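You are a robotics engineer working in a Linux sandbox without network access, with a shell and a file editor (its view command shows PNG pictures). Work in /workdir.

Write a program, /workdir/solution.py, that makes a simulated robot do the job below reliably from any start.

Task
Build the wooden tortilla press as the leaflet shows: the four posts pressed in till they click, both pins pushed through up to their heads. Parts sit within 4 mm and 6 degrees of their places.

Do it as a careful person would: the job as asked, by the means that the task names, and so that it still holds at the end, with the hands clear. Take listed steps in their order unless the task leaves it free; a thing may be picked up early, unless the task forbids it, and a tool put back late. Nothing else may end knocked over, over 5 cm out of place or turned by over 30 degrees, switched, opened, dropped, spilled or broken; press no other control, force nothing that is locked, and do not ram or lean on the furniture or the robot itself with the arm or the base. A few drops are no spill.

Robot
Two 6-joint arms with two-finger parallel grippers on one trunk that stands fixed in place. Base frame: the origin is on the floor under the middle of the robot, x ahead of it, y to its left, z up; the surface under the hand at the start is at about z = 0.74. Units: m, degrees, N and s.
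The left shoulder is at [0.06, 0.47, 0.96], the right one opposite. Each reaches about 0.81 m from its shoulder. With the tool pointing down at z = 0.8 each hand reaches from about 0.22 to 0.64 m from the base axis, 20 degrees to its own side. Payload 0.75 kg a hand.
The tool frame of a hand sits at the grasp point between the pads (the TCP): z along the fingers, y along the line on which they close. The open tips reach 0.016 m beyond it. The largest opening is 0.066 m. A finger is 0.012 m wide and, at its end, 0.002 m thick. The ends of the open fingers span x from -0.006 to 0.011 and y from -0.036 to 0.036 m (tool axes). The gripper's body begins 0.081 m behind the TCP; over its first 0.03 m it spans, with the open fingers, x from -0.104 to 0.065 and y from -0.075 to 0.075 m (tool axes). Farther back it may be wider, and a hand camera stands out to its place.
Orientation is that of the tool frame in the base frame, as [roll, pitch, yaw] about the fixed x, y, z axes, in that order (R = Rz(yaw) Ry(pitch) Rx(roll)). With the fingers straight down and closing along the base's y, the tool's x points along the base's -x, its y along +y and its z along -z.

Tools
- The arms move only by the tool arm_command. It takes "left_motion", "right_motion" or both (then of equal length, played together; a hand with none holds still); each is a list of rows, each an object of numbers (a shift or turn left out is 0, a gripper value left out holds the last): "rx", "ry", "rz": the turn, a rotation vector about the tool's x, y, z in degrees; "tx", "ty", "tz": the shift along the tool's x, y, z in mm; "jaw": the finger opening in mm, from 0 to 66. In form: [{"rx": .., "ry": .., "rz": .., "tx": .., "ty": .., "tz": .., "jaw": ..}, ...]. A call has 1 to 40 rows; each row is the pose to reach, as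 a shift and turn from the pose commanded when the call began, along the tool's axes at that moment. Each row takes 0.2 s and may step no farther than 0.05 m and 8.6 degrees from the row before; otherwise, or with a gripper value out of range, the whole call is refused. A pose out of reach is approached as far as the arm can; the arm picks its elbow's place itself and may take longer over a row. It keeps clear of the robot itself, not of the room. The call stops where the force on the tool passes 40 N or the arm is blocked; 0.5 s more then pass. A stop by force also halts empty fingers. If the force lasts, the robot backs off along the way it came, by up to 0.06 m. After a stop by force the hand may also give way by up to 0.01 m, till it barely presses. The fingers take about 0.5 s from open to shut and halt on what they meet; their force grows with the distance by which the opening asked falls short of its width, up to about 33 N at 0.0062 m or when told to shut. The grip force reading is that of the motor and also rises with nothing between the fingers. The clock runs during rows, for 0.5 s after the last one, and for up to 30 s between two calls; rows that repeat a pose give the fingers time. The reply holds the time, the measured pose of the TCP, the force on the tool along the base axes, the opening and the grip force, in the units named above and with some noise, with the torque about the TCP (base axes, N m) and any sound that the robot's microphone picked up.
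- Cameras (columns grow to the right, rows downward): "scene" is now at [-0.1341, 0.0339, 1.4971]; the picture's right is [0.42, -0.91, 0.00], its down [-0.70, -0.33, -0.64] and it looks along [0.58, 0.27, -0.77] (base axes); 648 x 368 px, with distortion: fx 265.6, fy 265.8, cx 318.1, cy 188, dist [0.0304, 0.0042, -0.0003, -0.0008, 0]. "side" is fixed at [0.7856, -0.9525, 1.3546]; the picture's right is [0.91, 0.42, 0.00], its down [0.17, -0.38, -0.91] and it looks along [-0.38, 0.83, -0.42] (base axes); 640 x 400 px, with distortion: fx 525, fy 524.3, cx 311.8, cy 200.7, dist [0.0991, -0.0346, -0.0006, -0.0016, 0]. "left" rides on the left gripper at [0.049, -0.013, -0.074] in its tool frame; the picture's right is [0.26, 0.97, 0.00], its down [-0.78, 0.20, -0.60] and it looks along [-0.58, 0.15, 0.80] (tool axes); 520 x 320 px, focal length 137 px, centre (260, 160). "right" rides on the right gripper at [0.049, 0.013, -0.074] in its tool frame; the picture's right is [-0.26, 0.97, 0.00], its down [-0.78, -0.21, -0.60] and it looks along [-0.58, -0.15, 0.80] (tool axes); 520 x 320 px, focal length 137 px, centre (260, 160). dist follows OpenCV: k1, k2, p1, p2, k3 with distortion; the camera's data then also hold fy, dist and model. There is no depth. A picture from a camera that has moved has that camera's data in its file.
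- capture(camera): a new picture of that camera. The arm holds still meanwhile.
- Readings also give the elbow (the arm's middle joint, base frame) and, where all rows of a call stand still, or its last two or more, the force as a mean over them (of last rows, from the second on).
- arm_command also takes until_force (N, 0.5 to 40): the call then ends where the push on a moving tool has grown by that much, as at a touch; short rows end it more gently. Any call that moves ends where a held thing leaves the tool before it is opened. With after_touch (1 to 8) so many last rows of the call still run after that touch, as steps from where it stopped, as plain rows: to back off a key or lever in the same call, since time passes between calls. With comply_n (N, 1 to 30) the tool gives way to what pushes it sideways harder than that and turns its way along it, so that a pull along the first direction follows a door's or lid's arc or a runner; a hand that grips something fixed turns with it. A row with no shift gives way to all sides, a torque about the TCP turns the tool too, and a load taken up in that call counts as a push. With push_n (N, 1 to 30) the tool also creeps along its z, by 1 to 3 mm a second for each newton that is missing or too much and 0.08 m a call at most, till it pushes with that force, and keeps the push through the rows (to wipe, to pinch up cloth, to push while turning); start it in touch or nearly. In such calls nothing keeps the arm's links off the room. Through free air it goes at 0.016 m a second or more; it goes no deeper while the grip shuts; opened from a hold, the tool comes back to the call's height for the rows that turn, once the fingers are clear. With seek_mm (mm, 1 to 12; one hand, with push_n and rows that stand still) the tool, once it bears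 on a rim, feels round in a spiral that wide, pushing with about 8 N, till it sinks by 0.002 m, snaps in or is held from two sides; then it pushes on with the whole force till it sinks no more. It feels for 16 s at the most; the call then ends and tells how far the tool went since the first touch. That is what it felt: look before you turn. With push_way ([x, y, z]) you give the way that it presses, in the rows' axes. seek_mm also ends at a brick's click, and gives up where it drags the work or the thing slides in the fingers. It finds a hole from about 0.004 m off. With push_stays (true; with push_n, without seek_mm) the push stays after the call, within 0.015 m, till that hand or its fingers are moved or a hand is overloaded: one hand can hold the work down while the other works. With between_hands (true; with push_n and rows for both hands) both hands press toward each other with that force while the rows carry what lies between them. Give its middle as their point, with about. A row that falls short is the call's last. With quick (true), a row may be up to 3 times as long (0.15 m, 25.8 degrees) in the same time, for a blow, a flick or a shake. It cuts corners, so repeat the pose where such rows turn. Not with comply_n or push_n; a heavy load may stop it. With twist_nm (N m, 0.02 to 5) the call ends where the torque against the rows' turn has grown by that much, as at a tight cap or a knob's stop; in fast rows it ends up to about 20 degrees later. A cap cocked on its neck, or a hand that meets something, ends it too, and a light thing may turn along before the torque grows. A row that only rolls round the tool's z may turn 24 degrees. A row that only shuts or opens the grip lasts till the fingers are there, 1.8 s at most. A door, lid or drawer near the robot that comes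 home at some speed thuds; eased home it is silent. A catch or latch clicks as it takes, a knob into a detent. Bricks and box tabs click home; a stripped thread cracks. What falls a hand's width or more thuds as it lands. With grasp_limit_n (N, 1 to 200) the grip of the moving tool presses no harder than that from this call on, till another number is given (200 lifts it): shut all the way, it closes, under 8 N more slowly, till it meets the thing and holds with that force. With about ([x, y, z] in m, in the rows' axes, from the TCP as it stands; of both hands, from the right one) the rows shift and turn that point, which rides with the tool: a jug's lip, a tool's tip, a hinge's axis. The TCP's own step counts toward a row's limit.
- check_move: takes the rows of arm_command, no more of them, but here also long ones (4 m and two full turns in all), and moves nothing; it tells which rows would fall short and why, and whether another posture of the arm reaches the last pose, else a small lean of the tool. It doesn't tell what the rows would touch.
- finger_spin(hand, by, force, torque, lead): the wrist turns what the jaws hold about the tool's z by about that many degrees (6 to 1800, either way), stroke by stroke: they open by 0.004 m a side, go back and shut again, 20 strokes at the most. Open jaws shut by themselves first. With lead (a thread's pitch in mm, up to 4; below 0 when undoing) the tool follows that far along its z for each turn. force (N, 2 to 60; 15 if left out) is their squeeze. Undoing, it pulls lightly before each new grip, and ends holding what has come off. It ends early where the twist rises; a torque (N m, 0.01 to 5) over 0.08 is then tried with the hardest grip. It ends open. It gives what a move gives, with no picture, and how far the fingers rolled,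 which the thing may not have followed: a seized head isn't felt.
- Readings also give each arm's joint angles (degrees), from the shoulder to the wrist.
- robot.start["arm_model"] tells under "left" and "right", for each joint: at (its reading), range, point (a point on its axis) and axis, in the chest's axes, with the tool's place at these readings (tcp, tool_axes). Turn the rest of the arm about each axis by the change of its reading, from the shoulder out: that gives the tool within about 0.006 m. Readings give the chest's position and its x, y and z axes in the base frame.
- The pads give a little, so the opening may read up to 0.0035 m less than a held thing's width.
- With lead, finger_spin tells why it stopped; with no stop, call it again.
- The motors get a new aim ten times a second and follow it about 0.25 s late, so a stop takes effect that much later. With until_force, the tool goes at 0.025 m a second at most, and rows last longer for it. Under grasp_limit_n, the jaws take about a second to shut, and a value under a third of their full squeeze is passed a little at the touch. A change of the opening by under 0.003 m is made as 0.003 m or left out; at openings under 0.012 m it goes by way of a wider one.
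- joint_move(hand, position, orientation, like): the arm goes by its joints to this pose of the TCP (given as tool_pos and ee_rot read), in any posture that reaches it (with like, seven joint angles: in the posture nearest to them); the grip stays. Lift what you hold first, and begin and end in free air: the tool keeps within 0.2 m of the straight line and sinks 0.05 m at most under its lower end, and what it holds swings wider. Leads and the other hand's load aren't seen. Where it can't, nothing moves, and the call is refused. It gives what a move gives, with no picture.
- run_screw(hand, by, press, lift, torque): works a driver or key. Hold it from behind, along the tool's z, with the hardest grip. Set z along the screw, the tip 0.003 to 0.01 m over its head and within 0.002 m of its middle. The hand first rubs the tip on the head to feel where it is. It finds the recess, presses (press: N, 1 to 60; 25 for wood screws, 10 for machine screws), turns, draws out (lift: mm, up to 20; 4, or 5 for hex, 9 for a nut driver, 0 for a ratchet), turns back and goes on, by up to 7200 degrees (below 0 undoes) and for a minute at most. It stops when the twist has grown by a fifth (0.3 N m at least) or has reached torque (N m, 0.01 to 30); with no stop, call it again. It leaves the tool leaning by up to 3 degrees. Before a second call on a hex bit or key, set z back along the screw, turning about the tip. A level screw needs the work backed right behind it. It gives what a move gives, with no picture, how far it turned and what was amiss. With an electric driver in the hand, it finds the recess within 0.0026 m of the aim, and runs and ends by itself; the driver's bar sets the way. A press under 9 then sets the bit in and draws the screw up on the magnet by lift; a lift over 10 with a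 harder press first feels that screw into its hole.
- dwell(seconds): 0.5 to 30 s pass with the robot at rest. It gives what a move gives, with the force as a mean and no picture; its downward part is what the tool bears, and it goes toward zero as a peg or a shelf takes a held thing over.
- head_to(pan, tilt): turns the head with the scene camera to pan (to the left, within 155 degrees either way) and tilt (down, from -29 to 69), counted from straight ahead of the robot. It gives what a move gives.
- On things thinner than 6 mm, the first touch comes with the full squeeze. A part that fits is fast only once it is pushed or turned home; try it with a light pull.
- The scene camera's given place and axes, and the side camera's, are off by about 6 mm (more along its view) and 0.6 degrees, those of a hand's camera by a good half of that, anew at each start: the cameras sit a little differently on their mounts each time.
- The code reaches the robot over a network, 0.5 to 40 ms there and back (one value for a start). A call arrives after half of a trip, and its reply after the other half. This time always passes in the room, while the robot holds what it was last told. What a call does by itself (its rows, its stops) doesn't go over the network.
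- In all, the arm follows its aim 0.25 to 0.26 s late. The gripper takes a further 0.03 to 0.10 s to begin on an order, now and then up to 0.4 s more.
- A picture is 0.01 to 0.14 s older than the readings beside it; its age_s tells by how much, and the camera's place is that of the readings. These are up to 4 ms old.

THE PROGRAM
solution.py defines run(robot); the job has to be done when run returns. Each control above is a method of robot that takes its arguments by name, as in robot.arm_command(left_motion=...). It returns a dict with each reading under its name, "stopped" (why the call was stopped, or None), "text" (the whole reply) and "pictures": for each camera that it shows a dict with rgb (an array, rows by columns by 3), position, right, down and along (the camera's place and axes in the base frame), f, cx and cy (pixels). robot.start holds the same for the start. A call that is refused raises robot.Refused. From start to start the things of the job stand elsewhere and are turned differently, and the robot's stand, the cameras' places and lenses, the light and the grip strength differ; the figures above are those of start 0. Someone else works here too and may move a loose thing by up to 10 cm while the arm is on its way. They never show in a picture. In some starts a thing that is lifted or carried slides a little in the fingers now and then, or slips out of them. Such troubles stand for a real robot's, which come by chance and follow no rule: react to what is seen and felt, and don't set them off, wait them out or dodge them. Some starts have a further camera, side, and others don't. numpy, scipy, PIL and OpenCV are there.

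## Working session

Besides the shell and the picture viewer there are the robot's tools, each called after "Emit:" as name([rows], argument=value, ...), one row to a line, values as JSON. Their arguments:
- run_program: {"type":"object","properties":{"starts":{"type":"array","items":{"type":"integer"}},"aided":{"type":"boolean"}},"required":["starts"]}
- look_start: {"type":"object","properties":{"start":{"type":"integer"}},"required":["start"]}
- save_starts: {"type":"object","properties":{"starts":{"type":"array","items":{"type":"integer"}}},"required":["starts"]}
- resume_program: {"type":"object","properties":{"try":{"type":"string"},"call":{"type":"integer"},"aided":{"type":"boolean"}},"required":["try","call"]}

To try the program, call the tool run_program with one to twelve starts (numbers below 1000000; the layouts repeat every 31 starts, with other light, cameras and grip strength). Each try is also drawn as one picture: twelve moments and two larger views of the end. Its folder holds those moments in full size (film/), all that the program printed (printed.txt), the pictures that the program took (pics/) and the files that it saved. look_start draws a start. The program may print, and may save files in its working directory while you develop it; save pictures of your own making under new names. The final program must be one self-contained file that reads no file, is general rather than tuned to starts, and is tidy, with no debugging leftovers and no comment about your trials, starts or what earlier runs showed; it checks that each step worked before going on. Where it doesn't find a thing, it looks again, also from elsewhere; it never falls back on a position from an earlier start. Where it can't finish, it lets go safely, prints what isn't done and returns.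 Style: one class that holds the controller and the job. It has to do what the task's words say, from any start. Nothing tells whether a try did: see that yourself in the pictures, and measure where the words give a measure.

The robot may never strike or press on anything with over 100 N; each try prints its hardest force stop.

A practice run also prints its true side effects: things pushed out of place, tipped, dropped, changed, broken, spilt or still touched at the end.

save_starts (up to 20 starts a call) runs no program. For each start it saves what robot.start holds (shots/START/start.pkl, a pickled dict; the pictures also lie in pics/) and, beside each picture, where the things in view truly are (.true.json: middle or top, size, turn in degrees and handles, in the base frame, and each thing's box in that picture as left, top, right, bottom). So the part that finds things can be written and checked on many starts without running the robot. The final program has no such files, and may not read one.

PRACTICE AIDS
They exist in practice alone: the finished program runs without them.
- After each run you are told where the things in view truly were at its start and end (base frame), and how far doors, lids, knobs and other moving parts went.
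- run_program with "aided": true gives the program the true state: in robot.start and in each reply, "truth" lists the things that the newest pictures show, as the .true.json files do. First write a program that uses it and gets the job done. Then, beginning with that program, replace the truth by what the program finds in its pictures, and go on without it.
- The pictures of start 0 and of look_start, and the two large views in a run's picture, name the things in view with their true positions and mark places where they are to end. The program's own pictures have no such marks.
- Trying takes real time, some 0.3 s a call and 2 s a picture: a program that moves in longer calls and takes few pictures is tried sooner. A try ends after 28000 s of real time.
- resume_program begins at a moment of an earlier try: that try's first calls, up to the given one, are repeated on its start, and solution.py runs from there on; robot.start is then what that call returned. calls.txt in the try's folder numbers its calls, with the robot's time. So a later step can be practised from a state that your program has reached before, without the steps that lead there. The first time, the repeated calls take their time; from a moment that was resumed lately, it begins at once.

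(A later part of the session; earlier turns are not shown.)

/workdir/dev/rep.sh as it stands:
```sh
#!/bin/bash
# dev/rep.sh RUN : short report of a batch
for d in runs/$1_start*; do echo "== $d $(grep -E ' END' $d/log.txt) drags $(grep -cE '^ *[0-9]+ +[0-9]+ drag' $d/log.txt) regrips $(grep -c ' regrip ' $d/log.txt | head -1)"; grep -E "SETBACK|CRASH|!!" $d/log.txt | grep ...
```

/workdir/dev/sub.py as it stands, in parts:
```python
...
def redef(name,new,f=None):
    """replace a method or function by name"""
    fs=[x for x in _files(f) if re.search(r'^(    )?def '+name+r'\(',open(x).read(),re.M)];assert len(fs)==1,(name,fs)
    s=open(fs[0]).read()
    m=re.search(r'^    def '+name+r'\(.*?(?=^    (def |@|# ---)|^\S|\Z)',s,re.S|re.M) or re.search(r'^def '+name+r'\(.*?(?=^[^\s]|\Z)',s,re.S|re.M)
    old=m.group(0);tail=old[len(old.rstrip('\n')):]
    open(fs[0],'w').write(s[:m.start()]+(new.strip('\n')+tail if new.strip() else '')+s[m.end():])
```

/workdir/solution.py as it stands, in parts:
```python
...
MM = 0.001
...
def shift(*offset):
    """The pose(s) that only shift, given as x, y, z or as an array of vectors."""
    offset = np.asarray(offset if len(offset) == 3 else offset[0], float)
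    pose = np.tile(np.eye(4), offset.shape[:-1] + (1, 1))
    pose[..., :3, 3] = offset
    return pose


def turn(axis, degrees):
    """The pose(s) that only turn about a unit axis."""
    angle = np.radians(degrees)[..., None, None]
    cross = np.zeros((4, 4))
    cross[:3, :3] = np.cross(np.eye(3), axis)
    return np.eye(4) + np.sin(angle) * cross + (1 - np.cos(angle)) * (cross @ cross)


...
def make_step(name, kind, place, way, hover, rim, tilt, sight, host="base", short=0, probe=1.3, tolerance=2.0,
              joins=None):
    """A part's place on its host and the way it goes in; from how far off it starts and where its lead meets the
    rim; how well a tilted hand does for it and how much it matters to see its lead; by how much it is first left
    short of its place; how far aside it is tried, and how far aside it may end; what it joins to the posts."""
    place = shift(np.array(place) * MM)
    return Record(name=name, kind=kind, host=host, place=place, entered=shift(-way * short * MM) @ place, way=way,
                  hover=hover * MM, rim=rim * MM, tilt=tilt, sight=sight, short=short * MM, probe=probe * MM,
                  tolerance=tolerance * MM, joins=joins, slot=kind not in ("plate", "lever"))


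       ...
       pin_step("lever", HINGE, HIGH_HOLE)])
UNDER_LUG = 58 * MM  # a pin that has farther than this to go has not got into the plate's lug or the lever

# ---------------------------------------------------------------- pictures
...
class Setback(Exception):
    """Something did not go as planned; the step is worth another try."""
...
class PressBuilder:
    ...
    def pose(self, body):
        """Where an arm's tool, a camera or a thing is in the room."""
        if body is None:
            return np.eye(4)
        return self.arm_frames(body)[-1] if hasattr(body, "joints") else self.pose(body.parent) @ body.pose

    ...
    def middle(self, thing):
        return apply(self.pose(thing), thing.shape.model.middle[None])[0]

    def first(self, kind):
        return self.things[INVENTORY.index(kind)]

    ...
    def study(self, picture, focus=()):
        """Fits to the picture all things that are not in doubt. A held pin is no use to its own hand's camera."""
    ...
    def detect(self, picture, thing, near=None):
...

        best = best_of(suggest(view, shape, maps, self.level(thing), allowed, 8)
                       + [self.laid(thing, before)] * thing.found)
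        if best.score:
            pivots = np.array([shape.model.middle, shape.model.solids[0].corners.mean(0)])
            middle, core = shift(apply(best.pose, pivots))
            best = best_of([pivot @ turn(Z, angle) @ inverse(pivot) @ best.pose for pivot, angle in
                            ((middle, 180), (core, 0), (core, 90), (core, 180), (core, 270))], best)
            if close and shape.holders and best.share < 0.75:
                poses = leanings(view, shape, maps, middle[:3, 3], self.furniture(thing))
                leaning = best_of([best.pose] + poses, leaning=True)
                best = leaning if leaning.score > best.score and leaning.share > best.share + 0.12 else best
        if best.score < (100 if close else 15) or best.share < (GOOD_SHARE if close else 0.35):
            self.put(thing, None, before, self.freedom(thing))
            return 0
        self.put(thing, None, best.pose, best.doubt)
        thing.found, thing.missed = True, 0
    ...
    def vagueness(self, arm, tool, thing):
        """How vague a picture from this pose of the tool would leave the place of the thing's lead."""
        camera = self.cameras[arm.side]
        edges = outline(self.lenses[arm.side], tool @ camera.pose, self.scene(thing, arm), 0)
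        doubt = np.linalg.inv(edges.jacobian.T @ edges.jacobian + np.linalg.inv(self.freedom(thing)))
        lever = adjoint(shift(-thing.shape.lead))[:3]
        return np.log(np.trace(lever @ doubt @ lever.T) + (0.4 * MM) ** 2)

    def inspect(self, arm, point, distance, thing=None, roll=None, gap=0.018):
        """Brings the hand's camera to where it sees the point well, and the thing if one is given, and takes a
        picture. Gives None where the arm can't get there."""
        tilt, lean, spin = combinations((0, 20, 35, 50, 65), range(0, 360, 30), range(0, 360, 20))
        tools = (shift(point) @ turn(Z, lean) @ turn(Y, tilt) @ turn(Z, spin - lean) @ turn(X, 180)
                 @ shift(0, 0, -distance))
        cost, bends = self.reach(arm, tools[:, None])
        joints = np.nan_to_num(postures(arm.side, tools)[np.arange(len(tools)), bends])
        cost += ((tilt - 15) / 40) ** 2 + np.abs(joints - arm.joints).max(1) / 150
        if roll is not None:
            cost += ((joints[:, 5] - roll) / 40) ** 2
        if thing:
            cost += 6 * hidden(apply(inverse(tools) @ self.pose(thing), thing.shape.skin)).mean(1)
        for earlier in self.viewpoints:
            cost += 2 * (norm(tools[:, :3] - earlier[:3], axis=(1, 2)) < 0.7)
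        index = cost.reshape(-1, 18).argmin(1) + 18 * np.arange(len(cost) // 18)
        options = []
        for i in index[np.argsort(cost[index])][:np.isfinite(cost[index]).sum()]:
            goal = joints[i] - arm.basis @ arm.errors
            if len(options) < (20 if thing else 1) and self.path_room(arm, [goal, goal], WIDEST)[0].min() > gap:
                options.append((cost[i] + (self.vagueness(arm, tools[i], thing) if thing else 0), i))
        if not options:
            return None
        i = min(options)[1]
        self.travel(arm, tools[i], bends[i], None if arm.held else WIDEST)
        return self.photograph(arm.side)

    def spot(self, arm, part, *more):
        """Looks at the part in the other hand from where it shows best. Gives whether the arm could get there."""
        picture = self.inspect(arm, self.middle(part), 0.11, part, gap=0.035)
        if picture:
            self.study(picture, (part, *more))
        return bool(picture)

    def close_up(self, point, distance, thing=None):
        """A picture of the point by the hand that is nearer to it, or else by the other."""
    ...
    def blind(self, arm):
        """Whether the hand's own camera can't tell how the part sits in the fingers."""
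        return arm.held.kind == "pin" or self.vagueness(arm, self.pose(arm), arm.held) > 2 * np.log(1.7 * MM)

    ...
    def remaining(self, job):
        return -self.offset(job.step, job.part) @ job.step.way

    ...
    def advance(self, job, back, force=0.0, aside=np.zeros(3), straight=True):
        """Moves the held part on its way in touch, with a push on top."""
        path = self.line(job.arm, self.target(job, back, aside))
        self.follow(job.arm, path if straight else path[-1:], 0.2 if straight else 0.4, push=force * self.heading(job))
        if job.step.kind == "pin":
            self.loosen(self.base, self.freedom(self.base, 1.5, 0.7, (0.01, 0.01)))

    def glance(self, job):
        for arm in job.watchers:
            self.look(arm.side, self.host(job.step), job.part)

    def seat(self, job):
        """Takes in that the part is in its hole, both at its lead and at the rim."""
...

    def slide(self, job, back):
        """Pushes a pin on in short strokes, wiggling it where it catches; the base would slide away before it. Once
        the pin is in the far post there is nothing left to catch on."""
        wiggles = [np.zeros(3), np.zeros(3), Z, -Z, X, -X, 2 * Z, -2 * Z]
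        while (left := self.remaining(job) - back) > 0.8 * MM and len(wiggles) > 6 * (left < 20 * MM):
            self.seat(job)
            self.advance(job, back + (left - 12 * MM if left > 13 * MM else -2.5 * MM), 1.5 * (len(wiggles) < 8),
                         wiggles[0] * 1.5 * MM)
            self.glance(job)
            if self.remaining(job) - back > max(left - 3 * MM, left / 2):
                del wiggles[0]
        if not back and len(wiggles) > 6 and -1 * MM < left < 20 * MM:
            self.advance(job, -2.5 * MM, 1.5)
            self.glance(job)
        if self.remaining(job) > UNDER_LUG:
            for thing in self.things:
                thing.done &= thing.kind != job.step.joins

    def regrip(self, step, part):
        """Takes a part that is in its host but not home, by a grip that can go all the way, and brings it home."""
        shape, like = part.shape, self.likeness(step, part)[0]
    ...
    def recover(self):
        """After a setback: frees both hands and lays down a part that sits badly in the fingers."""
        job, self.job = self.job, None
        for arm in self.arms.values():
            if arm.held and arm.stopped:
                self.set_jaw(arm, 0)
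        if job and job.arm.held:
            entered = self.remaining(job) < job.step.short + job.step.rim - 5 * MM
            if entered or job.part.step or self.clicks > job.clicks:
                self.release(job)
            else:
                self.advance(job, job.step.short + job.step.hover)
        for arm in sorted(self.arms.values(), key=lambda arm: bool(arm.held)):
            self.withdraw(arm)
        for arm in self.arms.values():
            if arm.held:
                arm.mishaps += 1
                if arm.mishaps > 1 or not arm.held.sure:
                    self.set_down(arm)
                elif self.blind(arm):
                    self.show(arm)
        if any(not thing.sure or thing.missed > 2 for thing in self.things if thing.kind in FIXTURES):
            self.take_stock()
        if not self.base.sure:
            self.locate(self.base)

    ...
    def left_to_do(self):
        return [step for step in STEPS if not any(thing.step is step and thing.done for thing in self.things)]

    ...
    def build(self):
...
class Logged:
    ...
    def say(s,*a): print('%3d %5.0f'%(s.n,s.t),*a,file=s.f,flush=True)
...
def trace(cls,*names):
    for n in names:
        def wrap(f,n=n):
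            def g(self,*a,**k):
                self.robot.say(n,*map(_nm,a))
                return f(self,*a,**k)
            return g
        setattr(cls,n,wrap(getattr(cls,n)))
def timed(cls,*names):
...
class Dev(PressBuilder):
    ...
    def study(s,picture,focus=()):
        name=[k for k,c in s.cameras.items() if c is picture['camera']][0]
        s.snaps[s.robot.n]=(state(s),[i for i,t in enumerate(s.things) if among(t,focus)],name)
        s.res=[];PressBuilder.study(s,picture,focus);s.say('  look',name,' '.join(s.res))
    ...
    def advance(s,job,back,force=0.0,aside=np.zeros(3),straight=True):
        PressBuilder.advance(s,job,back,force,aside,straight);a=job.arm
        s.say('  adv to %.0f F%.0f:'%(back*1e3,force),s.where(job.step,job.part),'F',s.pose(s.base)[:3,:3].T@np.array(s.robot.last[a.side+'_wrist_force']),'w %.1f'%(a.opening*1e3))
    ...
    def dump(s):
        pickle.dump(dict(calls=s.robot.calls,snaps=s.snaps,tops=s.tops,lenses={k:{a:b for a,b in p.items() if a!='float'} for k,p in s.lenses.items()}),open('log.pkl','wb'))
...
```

```bash
cd /workdir && cat > tmp/e.py <<'EOF'
from dev.sub import *
redef('slide','''
    def slide(self, job, back):
        """Pushes a pin on in short strokes, for the base would slide away before it. Between the two posts it is
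        wiggled where it catches; if it doesn't get into the part that it joins to them, that has to be set anew."""
        wiggles, left = [np.zeros(3), np.zeros(3), Z, -Z, X, -X, 2 * Z, -2 * Z], self.remaining(job)
        while left > back + 0.8 * MM and len(wiggles) > (0 if max(back + 4 * MM, FAR_POST) < left < NEAR_POST else 6):
            self.seat(job)
            goal = left - 12 * MM if left > back + 13 * MM else back - 2.5 * MM
            self.advance(job, goal, 1.5 * (len(wiggles) < 8), wiggles[0] * 1.5 * MM)
            self.glance(job)
            before, left = left, self.remaining(job)
            if left > max(before - 3 * MM, (before + back) / 2):
                del wiggles[0]
        if not back and len(wiggles) > 6 and -1 * MM < left < FAR_POST:
            self.advance(job, -2.5 * MM, 1.5)
            self.glance(job)
        if left > job.step.lodged:
            self.first(job.step.joins).done = left > NEAR_POST
            raise Setback(f"the {job.step.name} does not go on")
''')
sub('''UNDER_LUG = 58 * MM  # a pin that has farther than this to go has not got into the plate's lug or the lever
''','''NEAR_POST, FAR_POST = 68 * MM, 20 * MM  # what a pin has left to go once it is well into the one post, and the other
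''')
sub('''    short of its place; how far aside it is tried, and how far aside it may end; what it joins to the posts."""''',
'''    short of its place; how far aside it is tried, and how far aside it may end; what it joins to the posts. With
    less to go than lodged, it stays in when it is let go."""''')
sub('''tolerance=tolerance * MM, joins=joins, slot=kind not in ("plate", "lever"))''','''tolerance=tolerance * MM, joins=joins, slot=kind not in ("plate", "lever"),
                  lodged=(short + 6 if short else rim - 5) * MM)''')
sub('''            entered = self.remaining(job) < job.step.short + job.step.rim - 5 * MM
            if entered or job.part.step or self.clicks > job.clicks:
''','''            if job.part.step or self.clicks > job.clicks or self.remaining(job) < job.step.lodged:
''')
redef('spot','''
    def spot(self, arm, part, *more):
        """Looks at the part in the other hand from where it shows best. Gives whether the view from there is good."""
        picture = self.inspect(arm, self.middle(part), 0.11, part, gap=0.035)
        if picture:
            self.study(picture, (part, *more))
        return bool(picture) and self.vagueness(arm, self.pose(arm), part) < 1.4 * MM
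''')
sub('''        return np.log(np.trace(lever @ doubt @ lever.T) + (0.4 * MM) ** 2)
''','''        return np.sqrt(np.trace(lever @ doubt @ lever.T) + (0.4 * MM) ** 2)
''')
sub('''(self.vagueness(arm, tools[i], thing) if thing else 0)''','''(2 * np.log(self.vagueness(arm, tools[i], thing)) if thing else 0)''')
sub('''> 2 * np.log(1.7 * MM)''','''> 1.7 * MM''')
EOF
./py tmp/e.py && ./mk && ./py dev/lint.py solution.py -l | grep -v 'unused local'; grep -n "vagueness" src/*.py dev/*.py; awk '$1>=150 && $1<=175' runs/023_start90/log.txt | cut -c1-200;  awk '$1>=392 && $1<=425' runs/023_start90/log.txt | cut -c1-200
```

```text
self attrs undefined set()
methods unused set()
fields unused set()
src/e_find.py:86:    def vagueness(self, arm, tool, thing):
src/e_find.py:114:                options.append((cost[i] + (2 * np.log(self.vagueness(arm, tools[i], thing)) if thing else 0), i))
src/e_find.py:126:        return bool(picture) and self.vagueness(arm, self.pose(arm), part) < 1.4 * MM
src/h_hands.py:89:        return arm.held.kind == "pin" or self.vagueness(arm, self.pose(arm), arm.held) > 1.7 * MM
151   298   close: miss [-0.8 -1.1 -0.6  0.2 -0.   0.1] grip at [ 0. 12. 38.] z [ 0. -1.  0.] w 0.03 cost 4.6
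152   299   closed 28.8 33.2
154   301   look right *tall_post:0.91/166(0.8mm 0.9d)
154   301 hand_over right tall post 
155   303    !! arm_command stopped in row 1 (right hand): the held thing left the tool; the commanded pose is now the measured one []
155   303 SETBACK the tall post has slipped @ carry_out > insert > fetch > hand_over > travel > travel_to > follow > play > command > order
155   303 ATTEMPT red post 1
155   303 recover
155   303 withdraw left
157   304 withdraw right
161   309 locate tall post
161   309 confirm tall post
163   311   look right 
163   311   detect tall post 0.97 [ 592.9 -296.9  747. ] [3mm 1d]
163   311 pick tall post right
165   320   look right *tall_post:0.91/197(0.8mm 0.3d)
167   322   look right *tall_post:0.90/204(0.9mm 0.6d) leaflet:0.37/45[6mm 1d]
171   326   close: miss [-0.1 -1.9  0.6  0.1 -0.  -0.1] grip at [ 0. 12. 29.] z [ 0. -1.  0.] w 0.03 cost 4.6
172   327   closed 28.8 33.3
174   329   look right *tall_post:0.88/169(0.6mm 0.6d)
174   329 hand_over right tall post 
392   622   close: miss [-0.8  0.3 -0.9 -0.3 -0.2 -0. ] grip at [-86.   0.   6.] z [ 0.  0. -1.] w 0.03 cost 1.3
393   624   closed 29.1 33.5
395   626   look left *lever:0.79/134(0.9mm 0.8d)
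395   626 approach left lever
396   628    !! arm_command stopped in row 5 (left hand): the held thing left the tool; the commanded pose is now the measured one []
396   628 SETBACK the lever has slipped @ carry_out > insert > approach > travel > travel_to > follow > play > command > order
396   628 ATTEMPT lever
396   628 recover
396   628 withdraw left
399   630 withdraw right
401   632 locate lever
401   632 confirm lever
403   634   look left 
403   634   detect lever 0.96 [519.  244.8 755. ] [6mm 1d]
403   634      cpu plan_drag 3.6
403   634 pick lever left
405   644   look left *lever:0.95/171(1.8mm 0.3d)
407   645   look left *lever:0.88/172(0.9mm 0.2d)
414   652   close: miss [ 0.9 -0.8 -0.2  0.2  0.2 -0. ] grip at [-44.6   4.8   0. ] z [-0.3 -1.   0. ] w 0.024 cost 5.7
415   653   closed 23.2 33.4
417   655   look left *lever:0.95/115(2.0mm 0.2d)
417   655 hand_over left lever 
420   665   look left *lever:0.84/108(2.5mm 3.3d)
422   669   look right *lever:0.80/175(3.1mm 0.8d)
424   670   look right *lever:0.83/151(0.9mm 0.2d)
```

```bash
cd /workdir && cat > tmp/e.py <<'EOF'
from dev.sub import *
sub('''        if left > job.step.lodged:
            self.first(job.step.joins).done = left > NEAR_POST
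''','''        if job.step.lodged < left < NEAR_POST:
            self.first(job.step.joins).done = False
        if left > job.step.lodged:
''')
EOF
./py tmp/e.py; for f in runs/0[12]*_start*/log.txt; do awk -v f=$f '/closed/{c=$2} /has slipped|left the tool/{if(/SETBACK/) print f, $2-c, $0}' $f; done | cut -c1-200; grep -c "not where expected" runs/02[03]*/log.txt | tr '\n' ' '
```

```text
runs/012_start23/log.txt 1  26    41    SETBACK in pick : stopped in row 5 (right hand): the held thing left the tool; the commanded pose is now the measured one
runs/012_start23/log.txt 1  26    41    SETBACK in fit_part : stopped in row 5 (right hand): the held thing left the tool; the commanded pose is now the measured one
runs/012_start23/log.txt 1  26    41 SETBACK stopped in row 5 (right hand): the held thing left the tool; the commanded pose is now the measured one
runs/017_start8/log.txt 3 168   259 SETBACK the tall post has slipped @ carry_out > fetch > hand_over > travel > travel_to > follow > play > command > order
runs/018_start0/log.txt 2 126   240 SETBACK the short post has slipped @ carry_out > fetch > pick_up > pick > glide > follow > play > command > order
runs/020_start46/log.txt 3 383   585 SETBACK the lever has slipped @ carry_out > fetch > pick_up > pick > glide > follow > play > command > order
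runs/023_start72/log.txt 2 155   286 SETBACK the tall post has slipped @ carry_out > insert > fetch > pick_up > pick > glide > follow > play > command > order
runs/023_start90/log.txt 4 155   303 SETBACK the tall post has slipped @ carry_out > insert > fetch > hand_over > travel > travel_to > follow > play > command > order
runs/023_start90/log.txt 4 396   628 SETBACK the lever has slipped @ carry_out > insert > approach > travel > travel_to > follow > play > command > order
runs/020_start38/log.txt:0 runs/020_start45/log.txt:0 runs/020_start46/log.txt:0 runs/020_start47/log.txt:0 runs/020_start53/log.txt:0 runs/020_start54/log.txt:0 runs/020_start55/log.txt:0 runs/020_start56/log.txt:1 runs/020_start57/log.txt:1 runs/020_start58/log.txt:7 runs/020_start60/log.txt:0 runs/020_start61/log.txt:1 runs/023_start62/log.txt:1 runs/023_start63/log.txt:0 runs/023_start67/log.txt:1 runs/023_start68/log.txt:1 runs/023_start70/log.txt:1 runs/023_start72/log.txt:0 runs/023_start78/log.txt:0 runs/023_start80/log.txt:0 runs/023_start81/log.txt:0 runs/023_start84/log.txt:0 runs/023_start89/log.txt:1 runs/023_start90/log.txt:0 
```

```bash
cd /workdir && cat dev/snap.py; cat > tmp/e.py <<'EOF'
from dev.sub import *
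sub("if close and shape.holders and best.share < 0.75:","if close and shape.mass and best.share < 0.75:")
EOF
./py tmp/e.py
cat > dev/e7.py <<'EOF'

class Faulty(Dev):
    """practice only: lets parts fall shortly after the lift, and once believes the base elsewhere"""
    def __init__(s,robot):
        Dev.__init__(s,robot);F.rnd=np.random.default_rng(int(abs(sum(robot.start['left_tool_pos']))*1e6))
    def pick(s,part,hold):
        i=[k for k,t in enumerate(s.things) if t is part][0]
        if i not in F.seen and F.rnd.random()<(.35 if 'post' in part.kind else .7): F.due=int(F.rnd.integers(4,13))
        F.seen.add(i)
        try: Dev.pick(s,part,hold)
        except Setback: F.due=None;raise
    def command(s,arm,aims,jaw=None):
        if F.due is not None and arm.held and jaw is None:
            if len(aims)>=F.due:
                k,F.due=F.due,None;Dev.command(s,arm,aims[:k]);s.say('INJECT drop',arm.held.kind,s.middle(arm.held)*1e3)
                Dev.command(s,arm,[arm.aim],arm.width+0.025);Dev.command(s,arm,[arm.aim],0);return
            F.due-=len(aims)
        Dev.command(s,arm,aims,jaw)
    def approach(s,arm,step):
        F.due=None
        if not F.moved and step.kind=='short post' and F.rnd.random()<.25:
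            F.moved=True;d=turn(Z,F.rnd.random()*360)[:3,0]*F.rnd.uniform(.03,.1);s.base.pose=shift(d)@s.base.pose@turn(Z,F.rnd.uniform(-15,15));s.say('INJECT base shift',d*1e3)
        return Dev.approach(s,arm,step)
F=Record(due=None,seen=set(),moved=False)
trace(PressBuilder,'pick','hand_over','approach','enter','press','lower','slide','regrip','set_down','recover','locate','confirm','take_stock','calibrate','finish','release','withdraw','nudge','show','spot')
timed(PressBuilder,'plan_drag','onward','plan_pick','plan_handover','detect','study','inspect','set_down')
def run(robot):
    try:
        b=Faulty(robot);b.build();b.say('END',[s.name for s in b.left_to_do()])
    except Exception: b.say('CRASH',traceback.format_exc());print('CRASH')
    b.dump()
EOF
./mkdev dev/e7.py && ./py dev/lint.py solution.py | grep -v 'unused local'; sed -i 's/SETBACK|CRASH|!!/SETBACK|CRASH|INJECT|!!/' dev/rep.sh
```

```text
import pickle,time,traceback,copy,io,zlib
np.set_printoptions(suppress=True,precision=1,linewidth=220)
def state(b):
    ids={id(v):('shape',k) for k,v in SHAPES.items()};ids.update({id(s):('step',s.name) for s in STEPS})
    class P(pickle.Pickler):
        def persistent_id(s,o): return ids.get(id(o))
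    d={k:v for k,v in vars(b).items() if k not in('robot','lenses','snaps','say','res','tops')};d['covariance']=np.triu(d['covariance']).astype(np.float32)
    f=io.BytesIO();P(f).dump(d);return zlib.compress(f.getvalue(),1)
def restore(b,S):
    class U(pickle.Unpickler):
        def persistent_load(s,p): return SHAPES[p[1]] if p[0]=='shape' else [x for x in STEPS if x.name==p[1]][0]
    d=U(io.BytesIO(zlib.decompress(S))).load();c=d['covariance'].astype(float);d['covariance']=c+np.triu(c,1).T
    for a in d['arms'].values():
        for k,v in vars(b.arms[a.side]).items(): vars(a).setdefault(k,v)
    for t,u in zip(d['things'],b.things):
        for k,v in vars(u).items(): vars(t).setdefault(k,v)
    vars(b).update(d)
unused global init_truth
self attrs undefined set()
methods unused {'__getattr__'}
fields unused set()
```

Emit:
run_program(starts=[95,96,97,100,102,104,105,106,107,108,110,113], aided=true)

```text
start 95: the program ran to its end; ended at 731 s after 499 calls; force stops 0; side effects: none; picture: runs/024_start95/film.png
truly, at the start (base frame, m): press base middle [0.334, 0.203, 0.751], turned -90.0 degrees; top plate middle [0.28, 0.506, 0.763], turned -98.0 degrees; pressure block middle [0.509, 0.143, 0.757], turned -77.0 degrees; press lever middle [0.445, 0.536, 0.752], turned -108.0 degrees; steel pin middle [0.266, -0.006, 0.764], turned -96.0 degrees; steel pin middle [0.258, -0.078, 0.764], turned -96.0 degrees; short post middle [0.502, 0.237, 0.747], turned -83.0 degrees; short post middle [0.565, -0.09, 0.747], turned 13.0 degrees; tall post middle [0.276, -0.182, 0.747], turned -132.0 degrees; tall post middle [0.418, 0.047, 0.747], turned 83.0 degrees; pin rest middle [0.267, -0.043, 0.752], turned -96.0 degrees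; slotted board middle [0.42, -0.09, 0.75], turned -90.0 degrees; leaflet middle [0.685, 0.2, 0.873], turned -97.0 degrees
truly, at the end (base frame, m): press base middle [0.338, 0.201, 0.751], turned -91.0 degrees; top plate middle [0.339, 0.216, 0.785], turned -91.0 degrees; pressure block middle [0.338, 0.201, 0.813], turned -91.0 degrees; press lever middle [0.339, 0.21, 0.841], turned -91.0 degrees; steel pin middle [0.339, 0.302, 0.792], turned -91.0 degrees; steel pin middle [0.337, 0.099, 0.842], turned -91.0 degrees; short post middle [0.363, 0.302, 0.777], turned 89.0 degrees; short post middle [0.316, 0.302, 0.777], turned 90.0 degrees; tall post middle [0.314, 0.099, 0.802], turned 90.0 degrees; tall post middle [0.361, 0.099, 0.802], turned 90.0 degrees
The tortilla press is built.

start 96: the program ran to its end; ended at 807 s after 533 calls; force stops 0; side effects: none; picture: runs/024_start96/film.png
truly, at the start (base frame, m): press base middle [0.31, 0.132, 0.751], turned -95.0 degrees; top plate middle [0.322, 0.435, 0.763], turned 11.0 degrees; pressure block middle [0.276, -0.287, 0.757], turned -12.0 degrees; press lever middle [0.545, 0.386, 0.752], turned 58.0 degrees; steel pin middle [0.249, -0.069, 0.764], turned -73.0 degrees; steel pin middle [0.27, -0.137, 0.764], turned -73.0 degrees; short post middle [0.492, 0.196, 0.747], turned -50.0 degrees; short post middle [0.514, 0.063, 0.747], turned 4.0 degrees; tall post middle [0.513, -0.146, 0.747], turned -177.0 degrees; tall post middle [0.401, -0.308, 0.747], turned -87.0 degrees; pin rest middle [0.265, -0.101, 0.752], turned -73.0 degrees; slotted board middle [0.42, -0.14, 0.75], turned -90.0 degrees; leaflet middle [0.673, 0.029, 0.873], turned -96.0 degrees
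truly, at the end (base frame, m): press base middle [0.314, 0.132, 0.751], turned -96.0 degrees; top plate middle [0.315, 0.147, 0.785], turned -96.0 degrees; pressure block middle [0.313, 0.131, 0.813], turned -96.0 degrees; press lever middle [0.315, 0.142, 0.841], turned -95.0 degrees; steel pin middle [0.324, 0.233, 0.793], turned -96.0 degrees; steel pin middle [0.304, 0.031, 0.841], turned -96.0 degrees; short post middle [0.301, 0.236, 0.777], turned 84.0 degrees; short post middle [0.348, 0.231, 0.777], turned -96.0 degrees; tall post middle [0.327, 0.029, 0.802], turned -95.0 degrees; tall post middle [0.28, 0.034, 0.802], turned 84.0 degrees
The tortilla press is built.

start 97: the program ran to its end; ended at 1960 s after 1040 calls; force stops 0; side effects: woodpress rest on the floor; woodpress pin1 on the floor; woodpress stand was pushed out of place; picture: runs/024_start97/film.png
truly, at the start (base frame, m): press base middle [0.4, 0.055, 0.751], turned -90.0 degrees; top plate middle [0.377, 0.414, 0.763], turned 175.0 degrees; pressure block middle [0.7, -0.331, 0.757], turned 146.0 degrees; press lever middle [0.615, 0.356, 0.752], turned 64.0 degrees; steel pin middle [0.285, -0.172, 0.764], turned -95.0 degrees; steel pin middle [0.279, -0.244, 0.764], turned -95.0 degrees; short post middle [0.584, 0.147, 0.747], turned 136.0 degrees; short post middle [0.579, -0.385, 0.747], turned -102.0 degrees; tall post middle [0.405, -0.374, 0.747], turned -24.0 degrees; tall post middle [0.433, -0.207, 0.747], turned 3.0 degrees; pin rest middle [0.287, -0.209, 0.752], turned -95.0 degrees; slotted board middle [0.52, -0.24, 0.75], turned -90.0 degrees
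truly, at the end (base frame, m): press base middle [0.437, -0.384, 0.771], turned 132.0 degrees; top plate middle [0.377, 0.414, 0.763], turned 175.0 degrees; pressure block middle [0.7, -0.331, 0.757], turned 146.0 degrees; press lever middle [0.615, 0.356, 0.752], turned 64.0 degrees; steel pin middle [0.076, -0.147, 0.053], turned -75.0 degrees; steel pin middle [0.32, -0.559, 0.007], turned 99.0 degrees; short post middle [0.488, -0.475, 0.797], turned -47.0 degrees; short post middle [0.523, -0.444, 0.797], turned 132.0 degrees; tall post middle [0.387, -0.293, 0.822], turned 132.0 degrees; tall post middle [0.242, -0.266, 0.747], turned 18.0 degrees
Not done: red post 1, red post 2, top plate, pin of the plate, pressure block, lever, pin of the lever. Last setback: the pin is nowhere to be seen.

start 100: the program ran to its end; ended at 999 s after 691 calls; force stops 0; side effects: none; picture: runs/024_start100/film.png
truly, at the start (base frame, m): press base middle [0.402, 0.11, 0.751], turned -8.0 degrees; top plate middle [0.337, 0.412, 0.763], turned 110.0 degrees; pressure block middle [0.541, -0.058, 0.757], turned -175.0 degrees; press lever middle [0.625, 0.383, 0.752], turned -55.0 degrees; steel pin middle [0.286, -0.046, 0.764], turned -89.0 degrees; steel pin middle [0.288, -0.118, 0.764], turned -89.0 degrees; short post middle [0.378, -0.215, 0.747], turned 172.0 degrees; short post middle [0.309, -0.25, 0.747], turned 74.0 degrees; tall post middle [0.557, -0.199, 0.747], turned 10.0 degrees; tall post middle [0.542, -0.341, 0.747], turned 105.0 degrees; slotted board middle [0.47, -0.19, 0.75], turned -90.0 degrees; pin rest middle [0.292, -0.082, 0.752], turned -89.0 degrees; leaflet middle [0.702, 0.042, 0.873], turned -90.0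 degrees
truly, at the end (base frame, m): press base middle [0.405, 0.125, 0.751], turned -12.0 degrees; top plate middle [0.389, 0.127, 0.785], turned -12.0 degrees; pressure block middle [0.404, 0.124, 0.813], turned 167.0 degrees; press lever middle [0.396, 0.127, 0.841], turned -12.0 degrees; steel pin middle [0.305, 0.147, 0.792], turned 168.0 degrees; steel pin middle [0.504, 0.104, 0.842], turned -13.0 degrees; short post middle [0.31, 0.17, 0.777], turned -12.0 degrees; short post middle [0.3, 0.124, 0.777], turned -12.0 degrees; tall post middle [0.509, 0.127, 0.802], turned -12.0 degrees; tall post middle [0.499, 0.081, 0.802], turned 168.0 degrees
The tortilla press is built.

start 102: the program ran to its end; ended at 1818 s after 1135 calls; force stops 0; side effects: none; picture: runs/024_start102/film.png
truly, at the start (base frame, m): press base middle [0.376, 0.224, 0.751], turned 159.0 degrees; top plate middle [0.317, 0.514, 0.763], turned -91.0 degrees; pressure block middle [0.287, -0.202, 0.757], turned 45.0 degrees; press lever middle [0.614, 0.476, 0.752], turned 104.0 degrees; steel pin middle [0.278, -0.027, 0.764], turned -106.0 degrees; steel pin middle [0.259, -0.095, 0.764], turned -106.0 degrees; short post middle [0.384, -0.085, 0.747], turned 3.0 degrees; short post middle [0.426, -0.254, 0.747], turned 147.0 degrees; tall post middle [0.559, 0.034, 0.747], turned -180.0 degrees; tall post middle [0.49, 0.051, 0.747], turned 113.0 degrees; pin rest middle [0.273, -0.062, 0.752], turned -106.0 degrees; slotted board middle [0.47, -0.09, 0.75], turned -90.0 degrees
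truly, at the end (base frame, m): press base middle [0.356, 0.15, 0.751], turned -169.0 degrees; top plate middle [0.371, 0.154, 0.785], turned -170.0 degrees; pressure block middle [0.356, 0.151, 0.813], turned 10.0 degrees; press lever middle [0.365, 0.152, 0.841], turned -169.0 degrees; steel pin middle [0.455, 0.17, 0.792], turned -169.0 degrees; steel pin middle [0.256, 0.132, 0.841], turned -169.0 degrees; short post middle [0.46, 0.146, 0.777], turned 11.0 degrees; short post middle [0.451, 0.192, 0.777], turned 11.0 degrees; tall post middle [0.26, 0.109, 0.802], turned 11.0 degrees; tall post middle [0.252, 0.155, 0.802], turned 11.0 degrees
The tortilla press is built.

start 104: the program ran to its end; ended at 1048 s after 689 calls; force stops 0; side effects: none; picture: runs/024_start104/film.png
truly, at the start (base frame, m): press base middle [0.344, 0.134, 0.751], turned -91.0 degrees; top plate middle [0.332, 0.505, 0.763], turned 111.0 degrees; pressure block middle [0.368, -0.284, 0.755], turned -65.0 degrees; press lever middle [0.573, 0.285, 0.752], turned -87.0 degrees; steel pin middle [0.253, -0.108, 0.764], turned -66.0 degrees; steel pin middle [0.282, -0.174, 0.764], turned -66.0 degrees; short post middle [0.51, 0.076, 0.747], turned 93.0 degrees; short post middle [0.62, -0.283, 0.747], turned 46.0 degrees; tall post middle [0.596, -0.177, 0.747], turned -161.0 degrees; tall post middle [0.282, -0.286, 0.747], turned -68.0 degrees; pin rest middle [0.272, -0.139, 0.752], turned -66.0 degrees; slotted board middle [0.47, -0.19, 0.75], turned -90.0 degrees
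truly, at the end (base frame, m): press base middle [0.346, 0.134, 0.751], turned -90.0 degrees; top plate middle [0.347, 0.149, 0.785], turned -91.0 degrees; pressure block middle [0.347, 0.133, 0.813], turned -91.0 degrees; press lever middle [0.347, 0.143, 0.841], turned -90.0 degrees; steel pin middle [0.347, 0.235, 0.792], turned -90.0 degrees; steel pin middle [0.346, 0.032, 0.841], turned -90.0 degrees; short post middle [0.371, 0.235, 0.777], turned -90.0 degrees; short post middle [0.324, 0.236, 0.777], turned -90.0 degrees; tall post middle [0.369, 0.032, 0.802], turned 90.0 degrees; tall post middle [0.322, 0.033, 0.802], turned -91.0 degrees
The tortilla press is built.

start 105: the program ran to its end; ended at 921 s after 647 calls; force stops 0; side effects: none; picture: runs/024_start105/film.png
truly, at the start (base frame, m): press base middle [0.343, 0.104, 0.751], turned -87.0 degrees; top plate middle [0.33, 0.453, 0.763], turned -8.0 degrees; pressure block middle [0.338, -0.339, 0.757], turned 129.0 degrees; press lever middle [0.502, 0.362, 0.752], turned -94.0 degrees; steel pin middle [0.339, -0.097, 0.764], turned -89.0 degrees; steel pin middle [0.34, -0.168, 0.764], turned -89.0 degrees; short post middle [0.595, -0.15, 0.747], turned -129.0 degrees; short post middle [0.672, -0.187, 0.747], turned -89.0 degrees; tall post middle [0.53, 0.174, 0.747], turned 132.0 degrees; tall post middle [0.281, -0.225, 0.747], turned -122.0 degrees; pin rest middle [0.344, -0.132, 0.752], turned -89.0 degrees; slotted board middle [0.47, -0.19, 0.75], turned -90.0 degrees; leaflet middle [0.736, 0.123, 0.873], turned -82.0 degrees
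truly, at the end (base frame, m): press base middle [0.345, 0.105, 0.751], turned -88.0 degrees; top plate middle [0.345, 0.12, 0.785], turned -88.0 degrees; pressure block middle [0.345, 0.104, 0.813], turned -88.0 degrees; press lever middle [0.345, 0.114, 0.841], turned -87.0 degrees; steel pin middle [0.334, -0.057, 0.751], turned -97.0 degrees; steel pin middle [0.34, 0.206, 0.793], turned -87.0 degrees; short post middle [0.317, 0.205, 0.777], turned 93.0 degrees; short post middle [0.364, 0.207, 0.777], turned 92.0 degrees; tall post middle [0.326, 0.002, 0.802], turned -87.0 degrees; tall post middle [0.373, 0.004, 0.802], turned 92.0 degrees
Not done: pin of the lever. Last setback: no way to handle the pin.

start 106: the program ran to its end; ended at 947 s after 619 calls; force stops 0; side effects: none; picture: runs/024_start106/film.png
truly, at the start (base frame, m): press base middle [0.412, 0.281, 0.751], turned 173.0 degrees; top plate middle [0.365, 0.552, 0.763], turned 108.0 degrees; pressure block middle [0.384, -0.042, 0.757], turned -94.0 degrees; press lever middle [0.549, 0.567, 0.752], turned -85.0 degrees; steel pin middle [0.305, 0.066, 0.764], turned -90.0 degrees; steel pin middle [0.305, -0.006, 0.764], turned -90.0 degrees; short post middle [0.274, -0.094, 0.747], turned -122.0 degrees; short post middle [0.588, -0.082, 0.747], turned 156.0 degrees; tall post middle [0.352, 0.143, 0.747], turned 66.0 degrees; tall post middle [0.367, -0.173, 0.747], turned 164.0 degrees; pin rest middle [0.31, 0.03, 0.752], turned -90.0 degrees; slotted board middle [0.47, 0.01, 0.75], turned -90.0 degrees; leaflet middle [0.719, 0.322, 0.873], turned -92.0 degrees
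truly, at the end (base frame, m): press base middle [0.412, 0.278, 0.751], turned 173.0 degrees; top plate middle [0.427, 0.275, 0.785], turned 173.0 degrees; pressure block middle [0.412, 0.277, 0.813], turned 173.0 degrees; press lever middle [0.421, 0.277, 0.841], turned 173.0 degrees; steel pin middle [0.512, 0.265, 0.792], turned 173.0 degrees; steel pin middle [0.311, 0.29, 0.841], turned 173.0 degrees; short post middle [0.509, 0.242, 0.777], turned -7.0 degrees; tall post middle [0.308, 0.267, 0.802], turned 173.0 degrees; tall post middle [0.314, 0.314, 0.802], turned 173.0 degrees
The tortilla press is built.

start 107: the program ran to its end; ended at 2306 s after 1217 calls; force stops 0; side effects: none; picture: runs/024_start107/film.png
truly, at the start (base frame, m): press base middle [0.359, 0.101, 0.751], turned -90.0 degrees; top plate middle [0.331, 0.391, 0.763], turned -76.0 degrees; pressure block middle [0.385, -0.128, 0.757], turned 91.0 degrees; press lever middle [0.592, 0.404, 0.752], turned -154.0 degrees; steel pin middle [0.298, -0.091, 0.764], turned -102.0 degrees; steel pin middle [0.283, -0.161, 0.764], turned -102.0 degrees; short post middle [0.562, 0.158, 0.747], turned -176.0 degrees; short post middle [0.58, -0.226, 0.747], turned -136.0 degrees; tall post middle [0.509, 0.029, 0.747], turned -146.0 degrees; tall post middle [0.316, -0.275, 0.747], turned 78.0 degrees; pin rest middle [0.295, -0.127, 0.752], turned -102.0 degrees; slotted board middle [0.495, -0.238, 0.75], turned -82.0 degrees; leaflet middle [0.727, 0.068, 0.873], turned -90.0 degrees
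truly, at the end (base frame, m): press base middle [0.36, 0.101, 0.751], turned -90.0 degrees; top plate middle [0.331, 0.391, 0.763], turned -76.0 degrees; pressure block middle [0.385, -0.128, 0.757], turned 91.0 degrees; press lever middle [0.592, 0.404, 0.752], turned -154.0 degrees; steel pin middle [0.298, -0.091, 0.764], turned -102.0 degrees; steel pin middle [0.283, -0.161, 0.764], turned -102.0 degrees; short post middle [0.305, 0.185, 0.769], turned -179.0 degrees; short post middle [0.337, 0.203, 0.777], turned 90.0 degrees; tall post middle [0.509, 0.029, 0.747], turned -146.0 degrees; tall post middle [0.316, -0.275, 0.747], turned 78.0 degrees
Not done: green post 2, red post 1, red post 2, top plate, pin of the plate, pressure block, lever, pin of the lever. Last setback: the base is nowhere to be seen.

start 108: the program ran to its end; ended at 847 s after 592 calls; force stops 0; side effects: none; picture: runs/024_start108/film.png
truly, at the start (base frame, m): press base middle [0.387, 0.191, 0.751], turned -89.0 degrees; top plate middle [0.374, 0.47, 0.763], turned -73.0 degrees; pressure block middle [0.626, -0.234, 0.757], turned -139.0 degrees; press lever middle [0.577, 0.52, 0.752], turned 84.0 degrees; steel pin middle [0.311, -0.013, 0.764], turned -69.0 degrees; steel pin middle [0.336, -0.08, 0.764], turned -69.0 degrees; short post middle [0.568, 0.247, 0.747], turned -72.0 degrees; short post middle [0.598, -0.02, 0.747], turned 176.0 degrees; tall post middle [0.506, -0.271, 0.747], turned -139.0 degrees; tall post middle [0.343, -0.194, 0.747], turned -132.0 degrees; pin rest middle [0.328, -0.045, 0.752], turned -69.0 degrees; slotted board middle [0.52, -0.09, 0.75], turned -90.0 degrees; leaflet middle [0.769, 0.166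, 0.873], turned -85.0 degrees
truly, at the end (base frame, m): press base middle [0.393, 0.189, 0.751], turned -88.0 degrees; top plate middle [0.392, 0.205, 0.785], turned -88.0 degrees; pressure block middle [0.392, 0.189, 0.813], turned -88.0 degrees; press lever middle [0.392, 0.198, 0.841], turned -88.0 degrees; steel pin middle [0.39, 0.291, 0.792], turned -88.0 degrees; steel pin middle [0.396, 0.088, 0.841], turned -88.0 degrees; short post middle [0.366, 0.29, 0.777], turned -88.0 degrees; short post middle [0.413, 0.291, 0.777], turned 93.0 degrees; tall post middle [0.42, 0.088, 0.802], turned -88.0 degrees; tall post middle [0.373, 0.087, 0.802], turned 92.0 degrees
The tortilla press is built.

start 110: the program ran to its end; ended at 925 s after 646 calls; force stops 0; side effects: none; picture: runs/024_start110/film.png
truly, at the start (base frame, m): press base middle [0.429, 0.159, 0.751], turned 144.0 degrees; top plate middle [0.355, 0.458, 0.763], turned -103.0 degrees; pressure block middle [0.655, -0.21, 0.757], turned 111.0 degrees; press lever middle [0.674, 0.498, 0.752], turned -24.0 degrees; steel pin middle [0.331, -0.091, 0.764], turned -75.0 degrees; steel pin middle [0.35, -0.16, 0.764], turned -75.0 degrees; short post middle [0.442, -0.074, 0.747], turned 178.0 degrees; short post middle [0.608, -0.09, 0.747], turned -17.0 degrees; tall post middle [0.387, -0.309, 0.747], turned 113.0 degrees; tall post middle [0.373, -0.208, 0.755], turned 114.0 degrees; pin rest middle [0.345, -0.124, 0.752], turned -75.0 degrees; slotted board middle [0.52, -0.14, 0.75], turned -90.0 degrees
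truly, at the end (base frame, m): press base middle [0.424, 0.153, 0.751], turned 143.0 degrees; top plate middle [0.436, 0.144, 0.785], turned 142.0 degrees; pressure block middle [0.424, 0.154, 0.813], turned -38.0 degrees; press lever middle [0.431, 0.147, 0.841], turned 143.0 degrees; steel pin middle [0.504, 0.091, 0.792], turned 142.0 degrees; steel pin middle [0.343, 0.215, 0.842], turned 143.0 degrees; short post middle [0.519, 0.11, 0.777], turned -37.0 degrees; short post middle [0.49, 0.073, 0.777], turned 142.0 degrees; tall post middle [0.329, 0.196, 0.802], turned 143.0 degrees; tall post middle [0.357, 0.234, 0.802], turned -37.0 degrees
The tortilla press is built.

start 113: the program ran to its end; ended at 1205 s after 822 calls; force stops 0; side effects: none; picture: runs/024_start113/film.png
truly, at the start (base frame, m): press base middle [0.471, 0.28, 0.751], turned 9.0 degrees; top plate middle [0.382, 0.558, 0.763], turned -83.0 degrees; pressure block middle [0.44, -0.108, 0.76], turned -7.0 degrees; press lever middle [0.546, 0.666, 0.752], turned 100.0 degrees; steel pin middle [0.33, -0.019, 0.764], turned -106.0 degrees; steel pin middle [0.311, -0.088, 0.764], turned -106.0 degrees; short post middle [0.532, 0.114, 0.747], turned 177.0 degrees; short post middle [0.368, 0.095, 0.747], turned -101.0 degrees; tall post middle [0.331, 0.133, 0.747], turned 79.0 degrees; tall post middle [0.6, 0.117, 0.747], turned 132.0 degrees; pin rest middle [0.325, -0.055, 0.752], turned -106.0 degrees; slotted board middle [0.52, -0.04, 0.75], turned -90.0 degrees; leaflet middle [0.784, 0.261, 0.873], turned -88.0 degrees
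truly, at the end (base frame, m): press base middle [0.469, 0.287, 0.751], turned 8.0 degrees; top plate middle [0.454, 0.284, 0.785], turned 8.0 degrees; pressure block middle [0.469, 0.286, 0.813], turned 8.0 degrees; press lever middle [0.459, 0.285, 0.841], turned 8.0 degrees; steel pin middle [0.369, 0.272, 0.793], turned 8.0 degrees; steel pin middle [0.561, 0.264, 0.781], turned 70.0 degrees; short post middle [0.365, 0.296, 0.777], turned -171.0 degrees; short post middle [0.372, 0.249, 0.777], turned 9.0 degrees; tall post middle [0.573, 0.278, 0.802], turned -172.0 degrees; tall post middle [0.566, 0.324, 0.802], turned 9.0 degrees
Not done: pin of the lever. Last setback: no way to handle the pin.
```

```bash
cd /workdir; dev/rep.sh 024 | grep -v "!!" | grep -v "has slipped" | sed 's/carry_out > //; s/insert > //; s/fetch > //; s/pick_up > //' | cut -c1-130 | awk '{k=$0; sub(/^ *[0-9]+ +[0-9]+/,"",k); if(k==p){n++} else {if(n) print "      ... x" n; n=0; print}; p=k}'
```

```text
== runs/024_start100 690   999 END [] drags 2 regrips 2
 48   109 INJECT drop short post [ 316.8 -248.5  787.9]
127   209 INJECT drop short post [ 384.2 -212.9  802.7]
162   255 INJECT base shift [ 71.5 -58.2   0. ]
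165   262 SETBACK base not where expected @ approach > approach > observe > observe > check > doubt_about
257   405 INJECT drop tall post [ 540.7 -139.1  854.7]
356   544 INJECT drop plate [341.3 413.6 805.8]
407   614 INJECT drop pin [289.5 -47.4 798.1]
429   649 INJECT drop pin [ 290.8 -115.7  795.4]
471   704 SETBACK the pin of the plate does not go on @ complete > slide
577   852 INJECT drop lever [623.7 387.1 784.4]
647   942 SETBACK row 3 steps farther than a row can; nothing moved @ appraise > appraise > examine > close_up > inspect > travel 
== runs/024_start102 1135  1818 END [] drags 6 regrips 4
 78   187 SETBACK the tall post is nowhere to be seen @ survey > locate
119   269 INJECT drop short post [455.  -65.7 843.3]
196   372 INJECT drop short post [373.2 -50.5 816.8]
232   418 INJECT base shift [-8.6 86.6  0. ]
234   422 SETBACK base not where expected @ approach > approach > observe > observe > check > doubt_about
326   612 SETBACK the base is nowhere to be seen @ recover > locate
452   845 INJECT drop tall post [440.8  58.5 758.8]
587  1055 INJECT drop plate [327.6 511.3 798. ]
701  1204 INJECT drop block [ 292.3 -205.5  795.4]
791  1316 INJECT drop pin [262.  -96.  775.6]
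819  1345 SETBACK the pin of the lever has not stayed in its place @ appraise > appraise
831  1362 SETBACK no room to grip the pin @ pick > pick > take
836  1367 SETBACK no way to handle the pin @ pick_up
852  1395 SETBACK the grip on the pin is 0 mm wide @ pick > pick > take > close_on > close_on
      ... x1
880  1440 SETBACK no room to grip the pin @ pick > pick > take
896  1456 SETBACK the grip on the pin is 0 mm wide @ pick > pick > take > close_on > close_on
      ... x1
943  1544 SETBACK no room to grip the pin @ pick > pick > take
982  1604 SETBACK base not where expected @ approach > approach > observe > observe > check > doubt_about
1025  1680 SETBACK the pin of the lever does not go on @ complete > slide
== runs/024_start104 689  1048 END [] drags 3 regrips 2
112   208 INJECT drop short post [492.3   5.4 830.1]
163   288 INJECT base shift [-38.   19.3   0. ]
165   293 SETBACK base not where expected @ approach > approach > observe > observe > check > doubt_about
240   427 SETBACK the base is nowhere to be seen @ recover > locate
341   597 INJECT drop tall post [ 285.6 -285.5  805.6]
547   869 INJECT drop block [ 376.5 -255.4  800.6]
== runs/024_start105 647   921 END ['pin of the lever'] drags 3 regrips 1
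125   233 INJECT drop short post [ 546.8 -186.2  825.3]
306   469 INJECT drop plate [325.7 458.3 779.5]
356   541 SETBACK the arm fell short of its path @ approach > approach > travel > travel_to > follow > play > command > command > 
      ... x1
507   746 INJECT drop pin [338.2 -94.6 794.8]
566   826 SETBACK the pin of the lever has not stayed in its place @ appraise > appraise
575   840 SETBACK no way to handle the pin @ pick_up
      ... x11
== runs/024_start106 619   947 END [] drags 0 regrips 2
 67   144 INJECT base shift [-20.8  45.5   0. ]
 69   147 SETBACK base not where expected @ approach > approach > observe > observe > check > doubt_about
166   334 SETBACK the base is nowhere to be seen @ recover > locate
207   400 SETBACK short post not where expected @ pick > pick > take > watch > doubt_about
270   504 INJECT drop tall post [ 377.5 -171.4  768.8]
425   708 INJECT drop pin [312.7  -4.4 793.4]
== runs/024_start107 1217  2306 END ['green post 2', 'red post 1', 'red post 2', 'top plate', 'pin of the plate', 'pressure block'
 61   138 INJECT drop short post [ 519.1 -160.1  829.4]
130   230 INJECT drop short post [544.6 101.9 805.3]
184   302 INJECT base shift [-31.4  87.1   0. ]
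186   306 SETBACK base not where expected @ approach > approach > observe > observe > check > doubt_about
276   494 SETBACK the base is nowhere to be seen @ recover > locate
      ... x11
== runs/024_start108 592   847 END [] drags 3 regrips 2
 86   175 INJECT base shift [54.7  1.5  0. ]
 88   179 SETBACK base not where expected @ approach > approach > observe > observe > check > doubt_about
170   305 INJECT drop short post [ 630.5 -338.5  842.6]
346   539 INJECT drop pin [308.7 -13.1 782.7]
426   647 INJECT drop block [ 548.4 -155.4  812.8]
495   738 INJECT drop lever [571.2 519.7 790.3]
== runs/024_start110 646   926 END [] drags 5 regrips 3
 67   146 INJECT drop short post [403.8 -50.6 854.9]
202   341 INJECT drop tall post [ 406.9 -194.8  833.8]
214   359 SETBACK no room to grip the tall post @ pick > pick > take
242   407 SETBACK the grip on the tall post is 0 mm wide @ pick > pick > take > close_on > close_on
502   744 INJECT drop block [ 603.4 -331.2  852.8]
== runs/024_start113 822  1205 END ['pin of the lever'] drags 4 regrips 1
 65   155 INJECT drop short post [292.8  49.3 772.8]
143   262 INJECT drop short post [529.8 111.8 774.8]
404   660 INJECT drop pin [327.2 -20.6 779.3]
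481   760 INJECT drop block [ 437.9 -114.3  792. ]
494   785 SETBACK block not where expected @ pick > pick > take > watch > doubt_about
681  1016 INJECT drop pin [309.  -92.4 796.7]
729  1075 SETBACK the pin of the lever has not stayed in its place @ appraise > appraise
737  1084 SETBACK no way to handle the pin @ pick_up
      ... x11
== runs/024_start95 499   732 END [] drags 2 regrips 2
== runs/024_start96 533   807 END [] drags 1 regrips 2
 53   140 INJECT drop short post [490.4 171.4 806. ]
278   470 INJECT drop plate [322.9 435.4 787.4]
392   619 INJECT drop block [ 274.6 -284.9  794.2]
== runs/024_start97 1040  1960 END ['red post 1', 'red post 2', 'top plate', 'pin of the plate', 'pressure block', 'lever', 'pin o
134   258 INJECT drop short post [516.7 -28.8 800.5]
169   305 INJECT base shift [-48.2  84.3   0. ]
171   310 SETBACK base not where expected @ approach > approach > observe > observe > check > doubt_about
207   380 SETBACK tall post not where expected @ pick > pick > take > watch > doubt_about
293   502 SETBACK the red post 1 has not stayed in its place @ appraise > appraise
318   542 SETBACK base and tall post not where expected @ approach > approach > observe > observe > check > doubt_about
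394   685 SETBACK the base is nowhere to be seen @ recover > locate
465   825 SETBACK the pin is nowhere to be seen @ survey > locate
```

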